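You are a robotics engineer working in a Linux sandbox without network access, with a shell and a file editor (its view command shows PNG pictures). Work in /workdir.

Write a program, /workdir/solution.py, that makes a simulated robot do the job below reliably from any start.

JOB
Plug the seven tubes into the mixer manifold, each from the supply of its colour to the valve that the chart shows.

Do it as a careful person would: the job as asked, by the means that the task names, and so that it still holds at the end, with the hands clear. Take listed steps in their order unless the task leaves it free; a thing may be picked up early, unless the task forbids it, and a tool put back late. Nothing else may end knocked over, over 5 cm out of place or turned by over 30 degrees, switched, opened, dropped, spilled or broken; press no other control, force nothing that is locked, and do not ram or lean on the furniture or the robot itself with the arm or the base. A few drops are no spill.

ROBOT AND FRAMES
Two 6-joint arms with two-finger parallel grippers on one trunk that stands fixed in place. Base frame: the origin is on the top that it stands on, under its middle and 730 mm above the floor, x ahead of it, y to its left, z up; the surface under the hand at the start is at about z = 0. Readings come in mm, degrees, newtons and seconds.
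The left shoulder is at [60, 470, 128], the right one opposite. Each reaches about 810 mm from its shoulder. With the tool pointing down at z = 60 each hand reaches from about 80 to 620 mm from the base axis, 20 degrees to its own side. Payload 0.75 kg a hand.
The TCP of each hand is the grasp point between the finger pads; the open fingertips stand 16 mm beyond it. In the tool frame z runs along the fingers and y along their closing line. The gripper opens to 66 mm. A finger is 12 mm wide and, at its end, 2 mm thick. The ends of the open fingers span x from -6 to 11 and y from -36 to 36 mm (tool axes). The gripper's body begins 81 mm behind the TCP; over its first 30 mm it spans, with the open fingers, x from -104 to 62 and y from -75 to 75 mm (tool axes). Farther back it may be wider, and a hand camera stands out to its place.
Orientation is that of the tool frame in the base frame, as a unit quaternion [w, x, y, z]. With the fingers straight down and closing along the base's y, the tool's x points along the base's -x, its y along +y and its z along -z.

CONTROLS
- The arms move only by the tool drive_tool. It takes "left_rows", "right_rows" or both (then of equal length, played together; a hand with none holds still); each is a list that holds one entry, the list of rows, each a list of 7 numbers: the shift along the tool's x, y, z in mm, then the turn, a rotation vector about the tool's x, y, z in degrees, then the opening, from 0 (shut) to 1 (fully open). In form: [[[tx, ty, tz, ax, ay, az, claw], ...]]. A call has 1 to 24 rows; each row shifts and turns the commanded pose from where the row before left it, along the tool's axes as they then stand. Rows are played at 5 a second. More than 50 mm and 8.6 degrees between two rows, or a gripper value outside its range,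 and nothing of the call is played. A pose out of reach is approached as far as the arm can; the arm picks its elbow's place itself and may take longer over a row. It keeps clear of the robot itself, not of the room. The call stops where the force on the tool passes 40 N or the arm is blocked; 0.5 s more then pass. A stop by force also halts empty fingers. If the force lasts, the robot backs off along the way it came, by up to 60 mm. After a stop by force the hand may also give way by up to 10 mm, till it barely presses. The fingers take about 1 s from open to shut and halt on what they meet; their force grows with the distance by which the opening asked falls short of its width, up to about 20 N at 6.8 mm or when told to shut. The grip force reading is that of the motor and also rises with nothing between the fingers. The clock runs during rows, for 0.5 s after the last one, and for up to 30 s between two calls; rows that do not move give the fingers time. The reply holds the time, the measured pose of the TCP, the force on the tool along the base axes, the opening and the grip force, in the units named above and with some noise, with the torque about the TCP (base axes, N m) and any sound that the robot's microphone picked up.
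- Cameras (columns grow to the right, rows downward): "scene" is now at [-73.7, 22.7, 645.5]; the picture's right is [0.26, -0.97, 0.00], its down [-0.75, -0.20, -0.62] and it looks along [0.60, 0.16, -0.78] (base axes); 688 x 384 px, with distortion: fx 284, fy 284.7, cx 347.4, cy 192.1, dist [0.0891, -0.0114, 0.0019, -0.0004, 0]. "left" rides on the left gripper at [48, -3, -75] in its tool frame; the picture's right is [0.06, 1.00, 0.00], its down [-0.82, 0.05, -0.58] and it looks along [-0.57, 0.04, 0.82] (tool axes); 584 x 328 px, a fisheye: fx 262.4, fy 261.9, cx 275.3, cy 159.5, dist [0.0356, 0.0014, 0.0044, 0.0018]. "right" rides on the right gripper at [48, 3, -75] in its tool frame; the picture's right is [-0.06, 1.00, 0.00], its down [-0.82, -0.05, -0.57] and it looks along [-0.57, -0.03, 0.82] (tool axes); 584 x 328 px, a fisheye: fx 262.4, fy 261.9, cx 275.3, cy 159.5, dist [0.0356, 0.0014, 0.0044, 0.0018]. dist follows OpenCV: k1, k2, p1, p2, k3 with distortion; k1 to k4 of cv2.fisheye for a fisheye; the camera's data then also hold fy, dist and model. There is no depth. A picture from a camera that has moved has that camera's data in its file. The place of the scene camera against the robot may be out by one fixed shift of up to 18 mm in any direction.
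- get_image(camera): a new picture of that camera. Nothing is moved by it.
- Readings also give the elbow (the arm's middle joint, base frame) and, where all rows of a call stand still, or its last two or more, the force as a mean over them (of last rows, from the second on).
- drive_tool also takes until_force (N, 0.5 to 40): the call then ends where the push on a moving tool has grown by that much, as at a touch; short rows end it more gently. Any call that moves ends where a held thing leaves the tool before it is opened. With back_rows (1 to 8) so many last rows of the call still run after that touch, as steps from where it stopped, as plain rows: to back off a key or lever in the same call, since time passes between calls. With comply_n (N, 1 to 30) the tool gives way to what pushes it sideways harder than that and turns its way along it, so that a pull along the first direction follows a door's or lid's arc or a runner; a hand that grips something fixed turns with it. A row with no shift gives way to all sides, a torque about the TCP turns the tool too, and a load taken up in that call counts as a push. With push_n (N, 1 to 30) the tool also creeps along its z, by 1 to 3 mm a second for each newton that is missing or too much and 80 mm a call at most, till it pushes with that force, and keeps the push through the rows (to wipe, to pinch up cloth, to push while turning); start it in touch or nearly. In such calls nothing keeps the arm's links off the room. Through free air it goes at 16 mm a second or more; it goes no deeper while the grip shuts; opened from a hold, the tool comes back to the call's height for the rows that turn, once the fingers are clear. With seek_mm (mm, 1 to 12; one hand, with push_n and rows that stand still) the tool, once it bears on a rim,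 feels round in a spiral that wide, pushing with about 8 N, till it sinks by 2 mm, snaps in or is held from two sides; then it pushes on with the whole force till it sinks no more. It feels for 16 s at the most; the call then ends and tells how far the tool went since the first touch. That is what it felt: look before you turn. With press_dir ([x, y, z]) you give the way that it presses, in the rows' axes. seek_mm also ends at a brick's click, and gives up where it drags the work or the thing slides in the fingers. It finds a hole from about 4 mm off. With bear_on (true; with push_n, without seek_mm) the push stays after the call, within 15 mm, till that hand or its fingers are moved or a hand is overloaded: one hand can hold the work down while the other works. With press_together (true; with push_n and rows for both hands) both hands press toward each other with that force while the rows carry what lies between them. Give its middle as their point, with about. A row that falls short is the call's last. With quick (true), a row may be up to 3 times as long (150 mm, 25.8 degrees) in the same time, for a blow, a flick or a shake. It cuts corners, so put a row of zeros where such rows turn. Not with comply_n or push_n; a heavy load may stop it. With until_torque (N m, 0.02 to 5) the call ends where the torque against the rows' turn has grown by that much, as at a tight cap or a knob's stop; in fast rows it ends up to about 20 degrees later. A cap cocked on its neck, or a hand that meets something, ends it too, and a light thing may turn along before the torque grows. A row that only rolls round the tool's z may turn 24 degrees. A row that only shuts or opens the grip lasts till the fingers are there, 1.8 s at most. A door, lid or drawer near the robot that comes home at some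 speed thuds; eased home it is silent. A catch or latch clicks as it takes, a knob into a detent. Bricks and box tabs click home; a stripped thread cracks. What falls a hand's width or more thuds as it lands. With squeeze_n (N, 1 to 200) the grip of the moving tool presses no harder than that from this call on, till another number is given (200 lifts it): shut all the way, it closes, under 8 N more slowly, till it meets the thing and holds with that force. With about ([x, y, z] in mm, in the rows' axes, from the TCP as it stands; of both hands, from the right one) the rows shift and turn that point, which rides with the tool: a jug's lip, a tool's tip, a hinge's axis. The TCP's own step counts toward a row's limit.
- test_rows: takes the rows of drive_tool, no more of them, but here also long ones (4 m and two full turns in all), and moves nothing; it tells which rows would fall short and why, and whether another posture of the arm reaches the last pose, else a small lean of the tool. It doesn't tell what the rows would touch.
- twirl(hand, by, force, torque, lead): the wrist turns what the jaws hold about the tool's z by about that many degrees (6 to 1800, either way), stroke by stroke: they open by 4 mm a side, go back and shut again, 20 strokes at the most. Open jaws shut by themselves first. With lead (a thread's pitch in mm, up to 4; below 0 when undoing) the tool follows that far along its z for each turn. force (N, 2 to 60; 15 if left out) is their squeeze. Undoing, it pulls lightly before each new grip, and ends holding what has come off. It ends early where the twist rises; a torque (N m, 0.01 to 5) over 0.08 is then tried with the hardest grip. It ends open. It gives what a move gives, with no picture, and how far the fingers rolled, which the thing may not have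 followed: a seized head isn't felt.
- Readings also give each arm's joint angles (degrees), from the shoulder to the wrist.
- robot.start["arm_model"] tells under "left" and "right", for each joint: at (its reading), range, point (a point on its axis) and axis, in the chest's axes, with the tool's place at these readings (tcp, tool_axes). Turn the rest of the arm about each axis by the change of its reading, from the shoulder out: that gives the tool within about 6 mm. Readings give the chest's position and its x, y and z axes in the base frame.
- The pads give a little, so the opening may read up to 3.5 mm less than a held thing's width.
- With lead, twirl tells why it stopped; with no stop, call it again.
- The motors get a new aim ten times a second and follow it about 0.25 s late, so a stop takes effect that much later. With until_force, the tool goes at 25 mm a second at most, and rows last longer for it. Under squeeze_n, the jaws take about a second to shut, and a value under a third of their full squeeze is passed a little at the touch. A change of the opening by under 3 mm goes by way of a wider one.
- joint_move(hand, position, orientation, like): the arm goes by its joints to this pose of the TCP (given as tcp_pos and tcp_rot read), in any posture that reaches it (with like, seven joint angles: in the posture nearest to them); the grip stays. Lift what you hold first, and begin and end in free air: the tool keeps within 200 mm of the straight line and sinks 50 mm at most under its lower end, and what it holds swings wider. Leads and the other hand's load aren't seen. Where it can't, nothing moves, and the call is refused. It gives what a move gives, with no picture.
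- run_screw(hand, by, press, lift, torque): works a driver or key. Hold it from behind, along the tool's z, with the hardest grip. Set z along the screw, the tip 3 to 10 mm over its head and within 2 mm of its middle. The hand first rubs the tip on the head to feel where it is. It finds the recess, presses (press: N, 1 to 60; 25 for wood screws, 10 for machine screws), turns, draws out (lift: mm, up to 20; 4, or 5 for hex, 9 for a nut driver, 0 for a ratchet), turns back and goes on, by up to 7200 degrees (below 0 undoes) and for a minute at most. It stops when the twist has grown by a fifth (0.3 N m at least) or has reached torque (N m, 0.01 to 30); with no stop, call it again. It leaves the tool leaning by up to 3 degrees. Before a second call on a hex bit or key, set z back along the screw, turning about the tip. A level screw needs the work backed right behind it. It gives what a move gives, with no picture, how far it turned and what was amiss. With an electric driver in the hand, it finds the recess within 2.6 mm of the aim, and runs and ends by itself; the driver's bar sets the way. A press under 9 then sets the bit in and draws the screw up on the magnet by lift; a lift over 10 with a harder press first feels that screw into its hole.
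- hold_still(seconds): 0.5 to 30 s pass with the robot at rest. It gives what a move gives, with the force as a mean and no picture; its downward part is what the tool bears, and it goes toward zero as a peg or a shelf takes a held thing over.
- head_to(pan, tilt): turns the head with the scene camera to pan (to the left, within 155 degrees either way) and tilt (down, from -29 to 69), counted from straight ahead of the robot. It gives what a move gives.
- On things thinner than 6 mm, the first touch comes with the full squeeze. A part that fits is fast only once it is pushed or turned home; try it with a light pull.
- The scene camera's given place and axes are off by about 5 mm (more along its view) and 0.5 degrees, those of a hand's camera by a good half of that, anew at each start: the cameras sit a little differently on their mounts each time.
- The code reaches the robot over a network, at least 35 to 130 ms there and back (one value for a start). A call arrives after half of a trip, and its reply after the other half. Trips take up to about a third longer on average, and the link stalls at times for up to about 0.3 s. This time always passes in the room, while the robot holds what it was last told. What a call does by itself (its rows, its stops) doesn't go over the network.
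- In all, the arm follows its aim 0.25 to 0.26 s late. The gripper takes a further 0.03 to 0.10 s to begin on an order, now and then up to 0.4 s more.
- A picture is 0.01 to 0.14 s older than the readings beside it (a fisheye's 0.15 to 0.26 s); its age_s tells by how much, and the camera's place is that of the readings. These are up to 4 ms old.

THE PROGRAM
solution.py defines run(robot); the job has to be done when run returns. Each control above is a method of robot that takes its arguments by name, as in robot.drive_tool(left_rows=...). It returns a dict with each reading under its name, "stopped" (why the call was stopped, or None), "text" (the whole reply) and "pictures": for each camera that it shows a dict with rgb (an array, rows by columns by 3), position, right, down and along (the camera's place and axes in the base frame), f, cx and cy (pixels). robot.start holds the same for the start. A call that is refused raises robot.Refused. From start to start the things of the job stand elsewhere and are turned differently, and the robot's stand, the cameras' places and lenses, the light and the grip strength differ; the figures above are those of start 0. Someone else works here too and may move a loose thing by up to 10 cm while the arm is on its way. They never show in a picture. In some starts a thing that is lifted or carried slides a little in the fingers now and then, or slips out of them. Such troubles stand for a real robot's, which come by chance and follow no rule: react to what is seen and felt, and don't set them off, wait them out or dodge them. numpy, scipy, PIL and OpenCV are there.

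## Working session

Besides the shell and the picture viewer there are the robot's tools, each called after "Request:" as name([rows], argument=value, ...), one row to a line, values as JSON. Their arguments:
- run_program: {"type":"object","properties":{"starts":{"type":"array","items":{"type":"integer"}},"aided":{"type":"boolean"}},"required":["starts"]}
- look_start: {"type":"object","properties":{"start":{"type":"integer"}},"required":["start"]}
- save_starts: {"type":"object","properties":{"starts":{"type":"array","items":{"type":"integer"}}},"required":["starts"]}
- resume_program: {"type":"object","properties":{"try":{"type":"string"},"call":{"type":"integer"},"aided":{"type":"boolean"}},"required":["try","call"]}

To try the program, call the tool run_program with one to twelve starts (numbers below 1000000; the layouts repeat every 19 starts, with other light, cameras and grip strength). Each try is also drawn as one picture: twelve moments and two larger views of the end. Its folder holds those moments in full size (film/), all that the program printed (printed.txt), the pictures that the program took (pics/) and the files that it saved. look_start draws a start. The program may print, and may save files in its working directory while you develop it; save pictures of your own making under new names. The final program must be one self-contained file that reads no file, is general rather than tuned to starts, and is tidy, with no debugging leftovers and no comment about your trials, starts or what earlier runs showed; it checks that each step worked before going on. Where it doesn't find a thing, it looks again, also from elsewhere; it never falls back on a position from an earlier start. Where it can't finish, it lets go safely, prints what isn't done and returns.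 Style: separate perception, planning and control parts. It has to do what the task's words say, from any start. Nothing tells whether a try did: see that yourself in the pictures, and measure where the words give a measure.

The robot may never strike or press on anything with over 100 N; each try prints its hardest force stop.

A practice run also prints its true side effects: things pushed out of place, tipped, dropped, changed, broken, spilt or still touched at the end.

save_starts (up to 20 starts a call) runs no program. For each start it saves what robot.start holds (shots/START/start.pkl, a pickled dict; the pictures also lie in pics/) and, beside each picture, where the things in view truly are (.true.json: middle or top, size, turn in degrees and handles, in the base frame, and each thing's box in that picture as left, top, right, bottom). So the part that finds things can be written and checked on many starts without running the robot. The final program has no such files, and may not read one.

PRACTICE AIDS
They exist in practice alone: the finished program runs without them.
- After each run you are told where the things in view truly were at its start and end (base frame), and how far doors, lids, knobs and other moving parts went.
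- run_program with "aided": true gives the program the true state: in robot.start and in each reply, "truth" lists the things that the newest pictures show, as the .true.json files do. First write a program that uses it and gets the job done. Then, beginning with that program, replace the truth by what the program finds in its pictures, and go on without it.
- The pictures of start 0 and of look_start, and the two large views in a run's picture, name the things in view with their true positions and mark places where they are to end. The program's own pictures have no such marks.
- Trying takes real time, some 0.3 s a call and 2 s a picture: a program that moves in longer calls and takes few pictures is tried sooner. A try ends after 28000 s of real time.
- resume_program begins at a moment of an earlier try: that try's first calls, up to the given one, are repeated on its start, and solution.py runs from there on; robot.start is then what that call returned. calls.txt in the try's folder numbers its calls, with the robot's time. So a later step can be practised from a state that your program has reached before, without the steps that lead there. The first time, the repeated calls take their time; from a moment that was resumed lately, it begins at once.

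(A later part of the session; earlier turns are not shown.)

View /workdir/v/a.png

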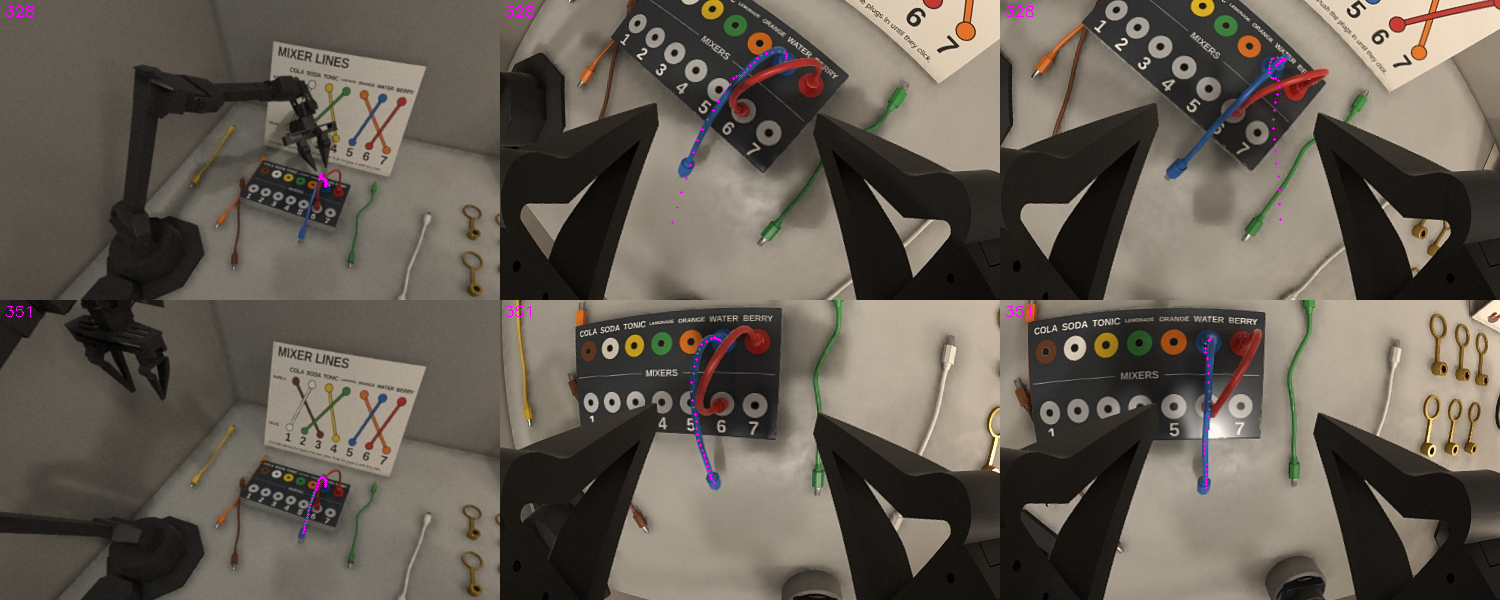

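```bash
cd /workdir && wc -l src/* && cat src/00_head.py src/10_camera.py
```

```text
  143 src/00_head.py
  113 src/10_camera.py
  141 src/11_manifold.py
   32 src/12_chart.py
  113 src/13_tubes.py
  183 src/14_plug.py
   63 src/30_kinematics.py
   28 src/31_calibration.py
  159 src/32_room.py
  248 src/33_grips.py
  121 src/50_arm.py
  486 src/60_job.py
 1830 total
"""Plugs seven tubes into the mixer manifold as its chart shows.

Each tube is first laid out on the free table in front of the manifold. The left hand takes one
plug at a slant, so that its camera looks along the plug, and presses it into the supply; the
other plug then hangs toward the robot, where it is taken in the same way and pressed into the
valve. Lengths are in mm and angles in degrees.
"""
import contextlib
import copy
import re
from dataclasses import dataclass
from functools import cached_property, partial
from itertools import product, starmap

import cv2
import numpy as np
from scipy import ndimage
from scipy.optimize import least_squares, linear_sum_assignment
from scipy.spatial import cKDTree
from scipy.spatial.transform import Rotation

# ======================================================================================
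# Geometry
# ======================================================================================

X, Y, Z = np.eye(3)


class Setback(Exception):
    """A step did not work; the job goes on from what is then seen."""


def unit(v):
    v = np.asarray(v, float)
    return v / np.maximum(np.linalg.norm(v, axis=-1, keepdims=True), 1e-9)


def turn(axis, degrees):
    return cv2.Rodrigues(unit(axis) * np.radians(degrees))[0]


def turn_by(vector):
    return Rotation.from_rotvec(vector, degrees=True).as_matrix()


def turn_vector(rotation):
    return Rotation.from_matrix(rotation).as_rotvec(degrees=True)


def heading(degrees):
    a = np.radians(degrees)
    return np.stack([np.cos(a), np.sin(a), np.zeros_like(a)], -1)


def bearing(v):
    return np.degrees(np.arctan2(v[..., 1], v[..., 0]))


def wrap(degrees):
    return (degrees + 180.0) % 360.0 - 180.0


def angle_between(a, b):
    return np.degrees(np.arccos(np.clip(np.sum(unit(a) * unit(b), -1), -1, 1)))


def turn_onto(a, b):
    """The smallest rotation that takes direction a to direction b."""
    return turn(np.cross(a, b), angle_between(a, b))


def ramp(value, zero, one):
    return np.clip((value - zero) / (one - zero), 0, 1)


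def length(v):
    return np.linalg.norm(v, axis=-1)


def level(v, z=0.0):
    return np.asarray(v, float) * [1, 1, 0] + z * Z


@dataclass
class Pose:
    p: np.ndarray
    R: np.ndarray

    def __call__(self, points):
        return np.asarray(points, float) @ self.R.T + self.p

    def __mul__(self, other):
        return Pose(self(other.p), self.R @ other.R)

    def inverse(self):
        return Pose(-self.R.T @ self.p, self.R.T)

    def local(self, points):
        return (np.asarray(points, float) - self.p) @ self.R

    def shifted(self, by):
        return Pose(self.p + by, self.R)

    def swung(self, pivot, degrees):
        return Pose(pivot, turn(Z, degrees)) * self.shifted(-pivot)

    def backed(self, distance):
        return self.shifted(-distance * self.R[:, 2])


# ======================================================================================
# The things of the job
# ======================================================================================

# Manifold frame: origin in the middle of its top, x from the valves to the supplies.
SUPPLY, VALVE = 0, 1
SOCKETS = np.array([[[x, 38.0 * (3 - i), 0.0] for i in range(7)] for x in (36.0, -36.0)])
RING_RADIUS, HOLE_RADIUS = 14.1, 4.2
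MANIFOLD_HEIGHT = 32.0
MANIFOLD_HALF = np.array([74.0, 139.0])

SIDE_WALL, BACK_WALL = 615.0, 680.0

# A finger as its camera sees it, in the tool frame, with y counted from the pad.
FINGER_OUTLINE = [(7.5, 0, 17), (17, 24, -33), (24, 27, -42), (24, 60, -72), (-9, 0, -72), (-7, 0, -25),
                  (-2.5, 0, 17)]
FINGERTIP = np.array([2.5, 0.0, 17.0])
LOWER_TIP = FINGERTIP - 36 * Y

# Chart frame: origin on the table under the fourth disc, x up the sheet.
DISCS = np.array([[[x, 51.0 * (3 - i), 0.0] for i in range(7)] for x in (221.0, 86.0)])
CHART_SLOPE, CHART_LENGTH, CHART_SIDES = 59.0, 310.0, (-186.0, 233.0)

# Colours relative to the grey of the table.
PAINTS = {"brown": (0.63, 0.39, 0.27), "white": (1.27, 1.27, 1.25), "yellow": (1.25, 1.03, 0.22),
          "green": (0.40, 0.92, 0.48), "orange": (1.30, 0.65, 0.20), "blue": (0.28, 0.58, 1.10),
          "red": (1.15, 0.28, 0.26)}
COLOURS = list(PAINTS)

# A plug's frame: origin in the middle of its eight-sided body, z toward the pin, y across flats.
BODY_HALF, BODY_RADIUS, PIN_TIP, SLEEVE_END = 11.0, 7.5, 25.0, -19.0
TUBE_RADIUS, PLUG_SPACING = 3.0, 238.0
TUBE_OPENING, PLUG_OPENING = 20.0, 28.0


# ======================================================================================
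# Perception
# ======================================================================================

def sample(image, uv):
    """Bilinear image values at pixel positions of any shape."""
    flat = uv.reshape(-1, 2).astype(np.float32)
    count = len(flat)
    grid = np.resize(flat, (-(-count // 1024), 1024, 2))
    values = cv2.remap(image, grid, None, cv2.INTER_LINEAR)
    return values.reshape((-1,) + image.shape[2:])[:count].reshape(uv.shape[:-1] + image.shape[2:])


def blur(image, sigma):
    return cv2.GaussianBlur(image.astype(np.float32), (0, 0), sigma)


class View:
    """A picture with the model of its camera."""

    def __init__(self, picture):
        self.rgb = np.asarray(picture["rgb"], np.uint8)
        u, _, vt = np.linalg.svd(np.array([picture[k] for k in ("right", "down", "along")], float).T)
        self.pose = Pose(np.array(picture["position"], float), u @ vt)
        self.focal = np.array([picture["f"], picture.get("fy", picture["f"])], float)
        self.centre = np.array([picture["cx"], picture["cy"]], float)
        self.dist = np.resize(np.append(picture.get("dist", []), np.zeros(5)), 5)
        self.fisheye = picture.get("model") == "fisheye"
        self.clear = np.pad(np.ones(np.array(self.rgb.shape[:2]) - 4, np.float32), 2)

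    def project(self, points):
        x, y, z = np.moveaxis(self.pose.local(points), -1, 0)
        d = self.dist
        if self.fisheye:
            r = np.hypot(x, y) + 1e-9
            t = np.arctan2(r, z)
            t2 = t * t
            k = t * (1 + t2 * (d[0] + t2 * (d[1] + t2 * (d[2] + t2 * d[3])))) / r
            a, b = x * k, y * k
        else:
            z = np.maximum(z, 0.5 * np.hypot(x, y))
            x, y = x / z, y / z
            r2 = x * x + y * y
            k = 1 + r2 * (d[0] + r2 * (d[1] + r2 * d[4]))
            a = x * k + 2 * d[2] * x * y + d[3] * (r2 + 2 * x * x)
            b = y * k + d[2] * (r2 + 2 * y * y) + 2 * d[3] * x * y
        return np.stack([a, b], -1) * self.focal + self.centre

    def hide_fingers(self, tool, width):
        corners = np.array(FINGER_OUTLINE + FINGER_OUTLINE[:1]) + width / 2 * Y
        outline = np.concatenate([np.linspace(a, b, 8) for a, b in zip(corners, corners[1:])])
        for side in (1, -1):
            polygon = [np.round(self.project(tool(outline * [1, side, 1]))).astype(np.int32)]
            cv2.fillPoly(self.clear, polygon, 0)
            cv2.polylines(self.clear, polygon, True, 0, 7)
        rows, columns = np.indices(self.clear.shape)
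        self.clear[np.hypot(columns - self.centre[0], rows - self.centre[1]) > 1.15 * self.focal[0]] = 0

    def riding(self, mount):
        """The same picture with the tool frame as its frame and nothing hidden."""
        view = copy.copy(self)
        view.balanced, view.tints = self.balanced, self.tints
        view.pose, view.clear = mount, np.ones_like(self.clear)
        return view

    def sees(self, points):
        return sample(self.clear, self.project(points)) > 0.99

    def at(self, image, points):
        return sample(image, self.project(points))

    @cached_property
    def balanced(self):
        """The picture without its colour cast, scaled so that the table nearby is about 1."""
        rgb = blur(self.rgb, 0.6)
        pixels = rgb[(self.clear > 0) & (rgb.min(-1) > 40) & (rgb.max(-1) < 250)]
        rgb /= np.median(pixels / pixels.mean(-1, keepdims=True), axis=0)
        value = rgb.max(-1)
        typical = np.percentile(value[self.clear > 0], 75)
        table = (np.ptp(rgb, axis=-1) < 0.12 * value) & (value > 0.55 * typical) & (self.clear > 0)
        light = (blur(value * table, 14) + 0.02 * typical) / (blur(table, 14) + 0.02)
        return (rgb / light[..., None]).astype(np.float32)

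    @cached_property
    def tints(self):
        """For each colour, a picture of how much each pixel looks like it (0 to 1)."""
        hue, saturation, value = cv2.split(cv2.cvtColor(self.balanced, cv2.COLOR_RGB2HSV))
        chroma = saturation * value
        spans = {"red": (-15, 9), "orange": (14, 32), "yellow": (40, 60), "green": (100, 160), "blue": (200, 235)}
        tints = {name: ramp(np.abs(wrap(hue - (a + b) / 2)), (b - a) / 2 + 6, (b - a) / 2)
                 * ramp(saturation, 0.06, 0.45) * ramp(chroma, 0.04, 0.1) for name, (a, b) in spans.items()}
        tints["blue"] *= ramp(chroma, 0.13, 0.25)

        # Brown has the hue of orange and brass that of yellow; both are duller.
        vivid = ramp(value + 0.7 * chroma, 1.0, 1.2)
        if self.fisheye:
            vivid = np.maximum(vivid, ramp(saturation, 0.63, 0.72) * ramp(chroma, 0.2, 0.35))
        orange, yellow = (cv2.dilate(blur(vivid * (tints[name] > 0.3), 0.6), np.ones((5, 5)))
                          for name in ("orange", "yellow"))
        tints["brown"] = np.minimum(tints["orange"] * (1.2 if self.fisheye else 3), 1) * (1 - orange)
        tints["orange"] *= orange
        tints["yellow"] *= 0.2 + 0.8 * yellow

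        around = cv2.morphologyEx(blur(value, 1), cv2.MORPH_OPEN, np.ones((41, 41) if self.fisheye else (9, 9)))
        tints["white"] = ramp(value - np.maximum(around, 0.95), 0.06, 0.25) * ramp(saturation, 0.2, 0.1)
        return tints


def level_grid(x_range, y_range, z, step):
    xs, ys = np.meshgrid(np.arange(*x_range, step), np.arange(*y_range, step), indexing="ij")
    return np.stack([xs, ys, np.full(xs.shape, z)], -1).astype(float)
```

```bash
cd /workdir && cat src/14_plug.py src/33_grips.py
```

```text
# ---- Plugs ----

def plug_edges():
    """Points on a plug's edges: place, direction, normals of the two faces, painted, sharp."""
    rows = []
    bands = [(z, BODY_RADIUS, 1, 1) for z in (-8.5, -3, 3, 8.5)]
    bands += [(-15, 4.3, 1, 0), (-22, 2.9, 1, 0), (-28, 2.9, 1, 0), (15, 3.7, 0, 0), (20, 3.7, 0, 0)]
    for angle in range(0, 360, 45):
        face, corner, next_face = heading(angle + np.array([0, 22.5, 45]))
        rows += [(z * Z + 1.082 * radius * corner, Z, face, next_face, painted, sharp)
                 for z, radius, painted, sharp in bands]
        across = np.cross(Z, face)
        rows += [(BODY_HALF * end + BODY_RADIUS * face + shift * across, across, face, end, 1, 1)
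                 for end in (Z, -Z) for shift in (-1.5, 1.5)]
    return [np.array(column, np.float32) for column in zip(*rows)]


PLUG_EDGES = plug_edges()


def plug_scores(views, colour, places, turns, gap):
    """How well plugs at these poses match the edges and colours seen gap mm to either side."""
    points, along, first, second, painted, sharp = PLUG_EDGES
    total = 0.0
    for view in views:
        to_eye = np.einsum("ni,nij->nj", view.pose.p - places, turns)[:, None] - points
        facing = ((to_eye * first).sum(-1) > 0).astype(int) + ((to_eye * second).sum(-1) > 0)
        n, k = np.nonzero((facing == 1) | ((facing == 2) & (sharp > 0)))
        outline, ray = facing[n, k] == 1, to_eye[n, k]
        outward = np.cross(along[k], unit(ray))
        weight = (0.3 + 0.7 * length(outward)) * np.where(outline, 1.0, 0.35 * ramp(gap, 1.2, 0.6))
        outward = unit(outward) * np.sign((outward * (first + second)[k]).sum(-1, keepdims=True))
        outward *= np.maximum(gap, length(ray) / view.focal[0])[:, None]
        pairs = np.einsum("nij,snj->sni", turns[n], [points[k] - outward, points[k] + outward]) + places[n]
        uv = view.project(pairs)
        (inner, outer), tint = sample(view.balanced, uv), sample(view.tints[colour], uv)
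        step = length(inner - outer) / (length(inner + outer) / 2 + 0.2)
        edge = step / (step + 0.15)
        if colour == "white":
            fits = ramp(np.ptp(inner, axis=-1) / (inner.max(-1) + 0.01), 0.3, 0.15) * ramp(inner.max(-1), 0.3, 0.55)
            match = 1.3 * edge * fits + 0.4 * tint[0] - 0.4 * outline * tint[1]
        else:
            match = edge * ramp(tint[0], 0, 0.4) + 0.6 * outline * (tint[0] - tint[1])
        match = np.where(painted[k] > 0, match, 0.5 * edge)
        seen = sample(view.clear, uv).min(0)
        total += np.bincount(n, weight * seen * match, len(places)) / np.bincount(n, weight, len(places))
    return total / len(views)


def fit_plug(views, colour, guesses, spread, doubt=None, score=plug_scores):
    """The best plug pose near the guesses, and its score.

    spread gives the first search steps along and about the plug's axes (mm, degrees);
    doubt(places, turns) is taken off the scores.
    """
    random = np.random.default_rng(0)
    places, turns = np.array([g.p for g in guesses]), np.array([g.R for g in guesses])
    for shrink in np.geomspace(1, 0.06, 14):
        parents = random.integers(len(places), size=300)
        steps = random.normal(size=(len(parents), 6)) * spread * shrink ** np.repeat([1, 0.75], 3)
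        places = np.vstack([places, places[parents] + np.einsum("nij,nj->ni", turns[parents], steps[:, :3])])
        turns = np.vstack([turns, turns[parents] @ turn_by(steps[:, 3:])])
        scores = score(views, colour, places, turns, gap=2.2 * shrink)
        order = np.argsort((doubt(places, turns) if doubt else 0) - scores)[:int(8 + 40 * shrink)]
        places, turns = places[order], turns[order]
    return Pose(places[0], turns[0]), scores[order[0]]


def plug_axes(pin, up=Z):
    y = unit(np.cross(pin, up))
    return np.stack([np.cross(y, unit(pin)), y, unit(pin)], -1)


def near(guess, scales):
    """A doubt that grows with the distance from guess, along and about its axes."""
    def doubt(places, turns):
        errors = np.hstack([guess.local(places), turn_vector(guess.R.T @ turns)]) / scales
        return 0.02 * (np.sqrt(1 + errors ** 2) - 1).sum(-1)
    return doubt


def find_lying_plug(views, tube):
    """The plug at the left end of a tube on the table."""
    end, inner = (0, 12) if tube.points[0, 1] > tube.points[-1, 1] else (-1, -13)
    guess = Pose(level(tube.points[end], BODY_RADIUS), plug_axes(level(tube.points[end] - tube.points[inner])))
    return fit_plug(views, tube.colour, [guess], (2, 2, 5, 6, 4, 8), near(guess, (1.5, 5, 12, 12, 4, 10)))[0]


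def trace_standing_tube(views, colour, seat, solid_distance):
    """Grows the smooth course from a seated plug that distant views agree on best; None if none shows."""
    tints = [blur(cv2.dilate(view.tints[colour], np.ones((3, 3))), 1.5 if view.fisheye else 0.5) for view in views]
    random, count = np.random.default_rng(0), 31
    step = PLUG_SPACING / (count + 4)
    courses, scores = seat(np.outer(np.arange(5), -step * Z))[None], np.zeros(1)
    for _ in range(count):
        parents = random.integers(len(courses), size=15000)
        ahead = unit(courses[parents, -1] - courses[parents, -2])
        bent = unit(ahead + 0.2 * random.normal(size=ahead.shape))
        ends = courses[parents, -1] + step * bent
        singly = np.mean([view.at(tint, ends) * view.sees(ends) for view, tint in zip(views, tints)], axis=0)
        grown = (scores[parents] + agreed_tint(views, tints, ends) + 0.5 * singly - 2.5 * length(bent - ahead) ** 2
                 - 5 * (np.minimum(solid_distance(ends), ends[:, 2]) < 2))
        order = np.argsort(-grown)
        _, distinct = np.unique(np.round(np.hstack([ends / 3, bent / 0.25]))[order], axis=0, return_index=True)
        kept = order[np.sort(distinct)[:1200]]
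        courses, scores = np.hstack([courses[parents[kept]], ends[kept, None]]), grown[kept]
    if scores[0] < 0.3 * count:
        return None
    return ndimage.zoom(courses[0], (step / 2, 1), order=1)


def find_hanging_plug(views, colour, course, solid_distance):
    """Searches the space round the end of a course for the plug; None if it is not there."""
    end, ahead = course[-1], unit(course[-1] - course[-20])
    span = np.arange(-42, 43, 3.0)
    grid = np.stack(np.meshgrid(span, span, span), -1).reshape(-1, 3) + end
    grid = grid[np.minimum(solid_distance(grid), grid[:, 2]) > 5]
    for view in views:
        marks = view.tints[colour]
        if colour == "white":
            value = view.balanced.min(-1)
            marks = cv2.morphologyEx(blur(value, 1), cv2.MORPH_GRADIENT, np.ones((21, 21))) * 3 * (value > 0.5)
        grid = grid[view.at(blur(marks, 2) * view.clear, grid) > 0.45]
        if not len(grid):
            return None
    found = []
    for tilt, part in product((-20, 5, 30), np.array_split(grid, len(grid) // 2000 + 1)):
        turns = np.tile(plug_axes(ahead) @ turn(Y, -tilt), (len(part), 1, 1))
        found += zip(plug_scores(views, colour, part, turns, gap=2.5), part, turns)
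    found.sort(key=lambda entry: -entry[0])
    fits = []
    while found and len(fits) < 3:
        close = [length(p - found[0][1]) < 12 for _, p, _ in found[:3000]]
        guesses = [Pose(p, R) for (_, p, R), is_close in zip(found, close) if is_close][:10]
        fits.append(fit_plug(views, colour, guesses, (2, 2, 2.5, 12, 12, 20)))
        found = [entry for entry, is_close in zip(found, close) if not is_close]
    return max(fits, key=lambda fit: fit[1])[0]


def held_edges():
    """The edges of a plug seen from behind and a little from +x: place, direction, weight."""
    rows = []
    for z, radius, widest, step, shifts, weight in ((BODY_HALF, BODY_RADIUS, 45, 45, (-2, 0, 2), 1.3),
                                                    (-BODY_HALF, BODY_RADIUS, 135, 45, (-2, 0, 2), 1.0),
                                                    (-BODY_HALF, 5.2, 90, 30, (0,), 0.6),
                                                    (SLEEVE_END, 3.6, 60, 30, (0,), 0.6)):
        for face in heading(np.arange(-widest, widest + 1, step)):
            across = np.cross(Z, face)
            rows += [(z * Z + radius * face + shift * across, across, weight) for shift in shifts]
    rows += [(z * Z + 1.082 * BODY_RADIUS * heading(angle), Z, 0.5)
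             for z in (-6, 0, 6) for angle in (-67.5, -22.5, 22.5, 67.5)]
    return [np.array(column) for column in zip(*rows)]


HELD_EDGES = held_edges()
HELD_FACES = (BODY_RADIUS * heading(np.array([-45, 0, 45]))[:, None] + np.outer(np.linspace(-7, 7, 6), Z)).reshape(-1, 3)


def held_scores(views, colour, places, turns, gap):
    """As plug_scores, for a plug between the fingers; its side faces must be in sight and even."""
    points, along, weight = HELD_EDGES
    total = 0.0
    for view in views:
        uv, ahead, faces = (view.project(np.einsum("nij,kj->nki", turns, p) + places[:, None])
                            for p in (points, points + along, HELD_FACES))
        across = unit((ahead - uv)[..., ::-1] * [1, -1]) * max(1.0, 1.5 * gap)
        a, b = sample(view.balanced, uv + across), sample(view.balanced, uv - across)
        step = length(a - b) / (length(a + b) / 2 + 0.2)
        edge = step / (step + 0.15)
        shades = sample(view.balanced, faces).reshape(len(places), 3, -1, 3)
        uneven = length(np.ptp(shades, axis=2)) / (length(shades.mean(2)) + 0.2)
        painted = sample(view.tints[colour], faces).reshape(len(places), 3, -1).mean(2)
        in_sight = ramp(np.sum((view.pose.p - places) * turns[:, :, 0], -1), 12, 22)
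        edge[:, :9] *= np.repeat(in_sight[:, None] * ramp(uneven, 1.0, 0.15) * (0.8 + 0.4 * painted), 3, axis=1)
        total += edge @ weight / weight.sum()
    return total / len(views)


def find_held_plug(views, colour, guess):
    """Between the pads a plug can only slide and pitch."""
    return fit_plug(views, colour, [guess], (1.5, 0.4, 2, 0.3, 6, 0.5), near(guess, (5, 1, 2, 1, 8, 2)), held_scores)


def view_pose(mount, eye, target, top):
    """The tool pose from which its camera at eye sees target between the fingertips."""
    along = unit(target - eye)
    right = unit(np.cross(along, top))
    axes = np.column_stack([right, np.cross(along, right), along]) @ turn(X, -10)
    return Pose(eye, axes) * mount.inverse()


def plan_views(room, arm, target, height, tops, lead=0.0):
    """Two tool poses side by side above target, the pictures' top toward one of the bearings."""
    inward = unit(level(arm.model.shoulder - target))
    now = arm.model.joints(arm.goal)
    pairs, scores = [], []
    for top, back, closer, aside, rise in product(heading(np.array(tops)), (-20, 40), (-70, 0, 60, 120), (-50, 0, 50),
                                                  (height, 0.8 * height)):
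        eye = target + rise * Z + (back + lead) * top + closer * inward
        tools = [view_pose(arm.mount, eye + (aside + side) * np.cross(Z, top), target + lead * top, top)
                 for side in (-45, 45)]
        pairs.append(tools)
        scores.append(3 * min(*map(arm.model.margin, tools), 10) - 0.02 * np.abs(arm.model.joints(tools[0]) - now).max()
                      - 0.04 * abs(closer) - 0.12 * abs(aside) + 0.08 * rise)
    clear = np.min(room.clearances(sum(pairs, []), hand_balls(66)), axis=0).reshape(-1, 2).min(1)
    return pairs[np.argmax(scores + np.minimum(clear, 25))]


def plug_grip(slant, depth):
    """The tool in a plug's frame: it comes from +x, and its tips reach depth mm past the axis."""
    R = grip_axes(Z, X, slant)
    return Pose(-depth * X - R @ FINGER_OUTLINE[0], R)


TABLE_GRIP, AIR_GRIP = plug_grip(42, BODY_RADIUS + 2), plug_grip(48, BODY_RADIUS + 2)


def grip_in_reach(model, plug, grip):
    """The tool's pose at a plug; where the wrist is at its end, the closing fingers turn the plug a little."""
    tools = [(plug * grip).swung(plug.p, angle) for angle in (0, -5, 5, -10, 10, -15, 15, -20, 20)]
    return max(tools, key=lambda tool: min(model.margin(tool), 2))


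def straight_course(place):
    return place(np.outer(np.linspace(-0.5, 0.5, 25), (PLUG_SPACING + 2 * PIN_TIP) * X) + BODY_RADIUS * Z)


def plan_stage(room, colour):
    """Where to lay a tube in front of the manifold so that the plug at its +x end can be taken."""
    places = [Pose(np.array([x, room.manifold.p[1] + y, 0.0]), turn(Z, angle))
              for x, y, angle in product(range(70, 260, 10), range(-100, 1, 20), (65, 75, 85))]
    courses = np.array([straight_course(place) for place in places])
    tools = [place * Pose(PLUG_SPACING / 2 * X + BODY_RADIUS * Z, plug_axes(X)) * TABLE_GRIP for place in places]
    solid, loose = room.clearances(tools, hand_balls(PLUG_OPENING), [colour])
    scores = (np.minimum(solid, 14) + np.minimum(loose, 14)
              + 0.7 * np.minimum(room.solid_distance(courses).min(1), 55)
              + 0.3 * np.minimum(room.tube_distance(courses, [colour]).min(1), 25)
              - [0.02 * length(place.p[:2] - (190, 130)) + 0.05 * abs(bearing(place.R[:, 0]) - 80) for place in places])
    return places[scores.argmax()]


def lies_at(tube, place):
    frame = tube.frame
    return length(frame.p - place.p) < 35 and abs(frame.R[:, 0] @ place.R[:, 1]) < 0.2


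def plan_aside(room, tube, bounds):
    """A free place beside the manifold, within the bounds in which the tubes lay at first."""
    places = [Pose(np.array([x, y, 0.0]), turn(Z, angle))
              for x, y, angle in product(range(150, 560, 30), range(-200, 590, 10), range(-30, 31, 10))]
    courses = np.array([straight_course(place) for place in places])
    gaps = np.array([room.solid_distance(courses), room.tube_distance(courses, [tube.colour])]).min(-1)
    hand_gaps = room.solid_distance(courses[:, 12] + 120 * Z)
    scores = ((3 * np.minimum(gaps, 16) + 0.3 * np.minimum(gaps, 40)).sum(0) + 4 * np.minimum(hand_gaps, 75)
              - 0.4 * np.maximum(box_distance(courses[..., :2], *bounds), 0).max(1)
              - 0.04 * length(courses[:, 12] - tube.frame.p))
    return places[scores.argmax()]


def leant_into_reach(model, tool):
    """The tool, leant about its fingertips toward or from the shoulder till it is in reach; else None."""
    tips = tool(FINGERTIP)
    for lean in (0, 10, -10, 20, -20, 30, -30):
        R = turn(np.cross(tips - model.shoulder, Z), lean) @ tool.R
        leant = Pose(tips - R @ FINGERTIP, R)
        if model.margin(leant) > 8 and angle_between(R[:, 2], -Z) < 50:
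            return leant
    return None


def tube_grips(room, tube, indices, opening):
    """Tool poses that take a lying tube at one of these points, the best first, each with its index."""
    grips, costs = [], []
    for i in indices:
        along = level(tube.direction(i))
        tips = level(tube.points[i], tube.points[i, 2] - 7 if tube.points[i, 2] > 9 else 0.0)
        for flip, lean, tilt in product((0, 180), (-30, -15, 0, 15, 30), (-14, 0, 14)):
            R = turn(along, tilt) @ upright_axes(bearing(along) + flip, lean)
            grips.append((Pose(tips - R @ FINGERTIP + np.abs(R[2]) @ [5, opening / 3, 0] * Z, R), i))
            costs.append(0.25 * abs(i - np.mean(indices)) + 0.15 * abs(lean) + 0.4 * abs(tilt) + 20 * (tube.seen[i] < 0.3))
    balls = np.vstack([hand_balls(opening), np.append(FINGERTIP - 4 * Z, 6)])
    solid, loose = room.clearances([grip for grip, _ in grips], balls, [tube.colour])
    scores = 2 * np.minimum(solid, 10) + 0.2 * np.minimum(solid, 25) + 2 * np.minimum(loose, 6) - costs
    return [grips[k] for k in np.argsort(-scores)[:200] if solid[k] > -2]


def can_approach(model, grip):
    return min(model.margin(grip.backed(distance)) for distance in (0, 50)) > 4


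def plan_carry(room, model, tube, place):
    """Tool poses that take a tube, lift it, bring it over place and set it down, and its overhang."""
    about = wrap(bearing(place.p - room.manifold.p) - bearing(tube.frame.p - room.manifold.p))
    carries = [Pose(place.p, place.R @ turn(Z, flip)) * tube.frame.inverse() for flip in (0, 180)]
    carry = min(carries, key=lambda c: abs(wrap(bearing(c.R[:, 0]) - about)))
    for grip, i in tube_grips(room, tube, range(12, len(tube.points) - 11, 3), TUBE_OPENING):
        overhang = 2 * max(i, len(tube.points) - i)
        lift = (overhang + 10) * Z
        down = carry * grip
        down = down.shifted((6 - down(FINGERTIP)[2]) * Z)
        stops = [grip] + [leant_into_reach(model, pose) for pose in (grip.shifted(lift), down.shifted(lift), down)]
        if (all(stops) and can_approach(model, grip)
                and room.clearances(stops[1:], hand_balls(TUBE_OPENING + 10))[0].min() > 5
                and np.abs(np.diff([model.joints(stop) for stop in stops], axis=0)).max() < 200):
            return stops, overhang
    raise Setback(f"the {tube.colour} tube is out of reach")


def plan_lever(room, model, x, side):
    """The open hand with its lower fingertip under the manifold's left (side 1) or right end."""
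    R = room.manifold.R @ turn(Z, 90 + 90 * side) @ turn(X, -32) @ np.column_stack([-X, Z, Y])
    lever = Pose(level(room.manifold([x, side * (MANIFOLD_HALF[1] - 6), 0])) - R @ LOWER_TIP, R)
    if not can_approach(model, lever):
        raise Setback("the manifold cannot be levered up")
    return lever


def plan_swing(room, model, tube):
    """For a tube deep under the manifold's right end: where to lever, a grip on a plug, and its goal.

    Of a tube that lies right across, only the front half is swung out: the lever bars the rest.
    """
    manifold = room.manifold
    exits, ends = room.pinned_points(tube)[[0, -1]], manifold.local(tube.points[[0, -1]])
    if np.ptp(exits[:, 0]) > 1.5 * MANIFOLD_HALF[0]:
        end, lever, shift = exits[:, 0].argmin(), MANIFOLD_HALF[0] - 12, 0
        angle = wrap(bearing((30, -MANIFOLD_HALF[1], 0) - ends[1 - end]) - bearing(ends[end] - ends[1 - end]))
    else:
        end, angle = exits[:, 1].argmax(), 0
        lever, shift = -50 * np.sign(exits[end, 0]), exits[end, 1] + MANIFOLD_HALF[1] + 45
    near_end = np.flatnonzero(length(tube.points - manifold(ends[end])) < 10)
    for grip, _ in tube_grips(room, tube, near_end, PLUG_OPENING):
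        out = grip.swung(manifold(ends[1 - end]), angle).shifted(12 * Z - shift * manifold.R[:, 1])
        out = leant_into_reach(model, out)
        if out and can_approach(model, grip) and np.abs(model.joints(out) - model.joints(grip)).max() < 120:
            return lever, grip, out
    raise Setback(f"the {tube.colour} tube cannot be drawn from under the manifold")


def lies_on(upper, lower):
    """Whether the first tube crosses on top of the second."""
    a, b = tube_balls(upper.points), tube_balls(lower.points)
    overlap = a[:, None, 3] + b[:, 3] - 2 - length(a[:, None, :2] - b[:, :2])
    i, j = np.nonzero(overlap > max(0, overlap.max() - 2))
    if not len(i):
        return False
    seen = [np.append(tube.seen, np.repeat(tube.seen[[0, -1]], 4)) for tube in (upper, lower)]
    return np.mean(np.clip(a[i, 2] - b[j, 2], -6, 6) / 12 + seen[0][i] - seen[1][j]) > 0


def plan_hanging_grip(room, model, colour, plug, supply):
    """The side from which the hand can best take a hanging plug; None if there is none."""
    pin, options = plug.R[:, 2], []
    for roll in range(-90, 91, 15):
        side = turn(pin, roll) @ (unit(level(plug.p - supply.p)) + Z)
        grip = Pose(plug.p, plug_axes(pin, side)) * AIR_GRIP
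        tools = [grip.backed(back) for back in (0, 30, 70)]
        solid, loose = np.min(room.clearances(tools, hand_balls(PLUG_OPENING), [colour]), axis=1)
        margin = min(map(model.margin, tools))
        twist = angle_between(turn_onto(pin, -Z) @ plug_axes(pin, side)[:, 0], -X)
        if solid > 1 and loose > -6 and margin > 2 and model.joints(grip)[5] < 60:
            options.append((min(solid, 10) + 2 * min(loose, 8) + min(margin, 10) - 0.06 * twist - 0.08 * abs(roll), side))
    return max(options, key=lambda option: option[0])[1] if options else None


def leaning(side, toward=0.0, degrees=0.0):
    """Axes of a plug with the hand at one bearing and the tube leaning toward another."""
    return turn(heading(toward + 90), degrees) @ plug_axes(-Z, heading(side))


def plan_side(room, model, colour, seat, held, sides):
    """The hand's bearing from a socket: the first of sides that leaves room enough."""
    def score(side):
        tool = Pose(seat.p, leaning(side)) * held.inverse()
        tools = [tool, tool.shifted(40 * Z), tool.backed(40)]
        balls = hand_balls(PLUG_OPENING)
        solid = room.clearances(tools, balls[balls[:, 3] > 15])[0].min()
        loose = room.clearances(tools, balls, [colour])[1].min()
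        return 2 * min(solid, 10) + 0.5 * min(loose, 0) + 3 * min(*map(model.margin, tools), 8)

    return max(sides, key=lambda side: score(side) - 0.1 * abs(side - sides[0]))


def first_in_reach(model, held, plans):
    """The tool's path for the first list of plug poses that the arm can follow."""
    best, chosen = 0.0, None
    for stops in plans:
        tools = [stop * held.inverse() for stop in stops]
        if np.abs(np.diff([model.joints(tool) for tool in tools], axis=0)).max() > 170:
            continue
        path = path_through(model, tools, step=14)
        margin = min(*map(model.margin, path[2:]), 4)
        if margin > best:
            best, chosen = margin, path
        if best == 4:
            break
    if chosen is None:
        raise Setback("the arm cannot bring the plug to its socket")
    return chosen


def plan_raise(model, held, start, seat, side):
    """From the table to above a supply, so that the tube comes to bend toward the robot."""
    return first_in_reach(model, held, (
        [start, Pose(start.p + [15, -40, 110], turn(Z, yaw) @ start.R),
         Pose(np.array([max(start.p[0] + 60, 260), y, 200]), leaning(62, toward, 55)),
         Pose(np.array([seat.p[0] - 40, min(seat.p[1], y + 100), 230]), leaning(side + 10, 175, 35)),
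         Pose(level(seat.p, 160), leaning(side, 170, 20)), Pose(seat.p + 55 * Z, leaning(side, 170, 8))]
        for yaw, toward, y in product((-10, -25, 0), (205, 220, 235), (120, 60))))


def plan_arch(model, held, start, supply, seat, side):
    """Bends a tube from its supply over the other tubes to above its valve.

    The plug goes round the supply and never across it, which would kink the tube.
    """
    out, toward = bearing(np.array([start.p, seat.p]) - supply.p) % 360

    def stop(way, distance, height, lean, twist):
        return Pose(level(supply.p, height) + distance * heading(way),
                    leaning(side + twist + 0.3 * (way - side), way + 180, lean))

    def stops(swing, lean, twist):
        arc = np.linspace((out + swing, lean), (toward, lean - 10), 2 + int(abs(out + swing - toward) / 60))
        return [start, stop(out + swing, 160, max(120, start.p[2] + 25), 55, twist),
                *(stop(way, 125, 175, tilt, twist) for way, tilt in arc),
                stop(toward, length(seat.p - supply.p) + 15, 135, 20, twist / 2), Pose(seat.p + 55 * Z, leaning(side))]

    return first_in_reach(model, held, starmap(stops, product((0, 20, 40, -30), (70, 55), (0, 25, -25))))
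```

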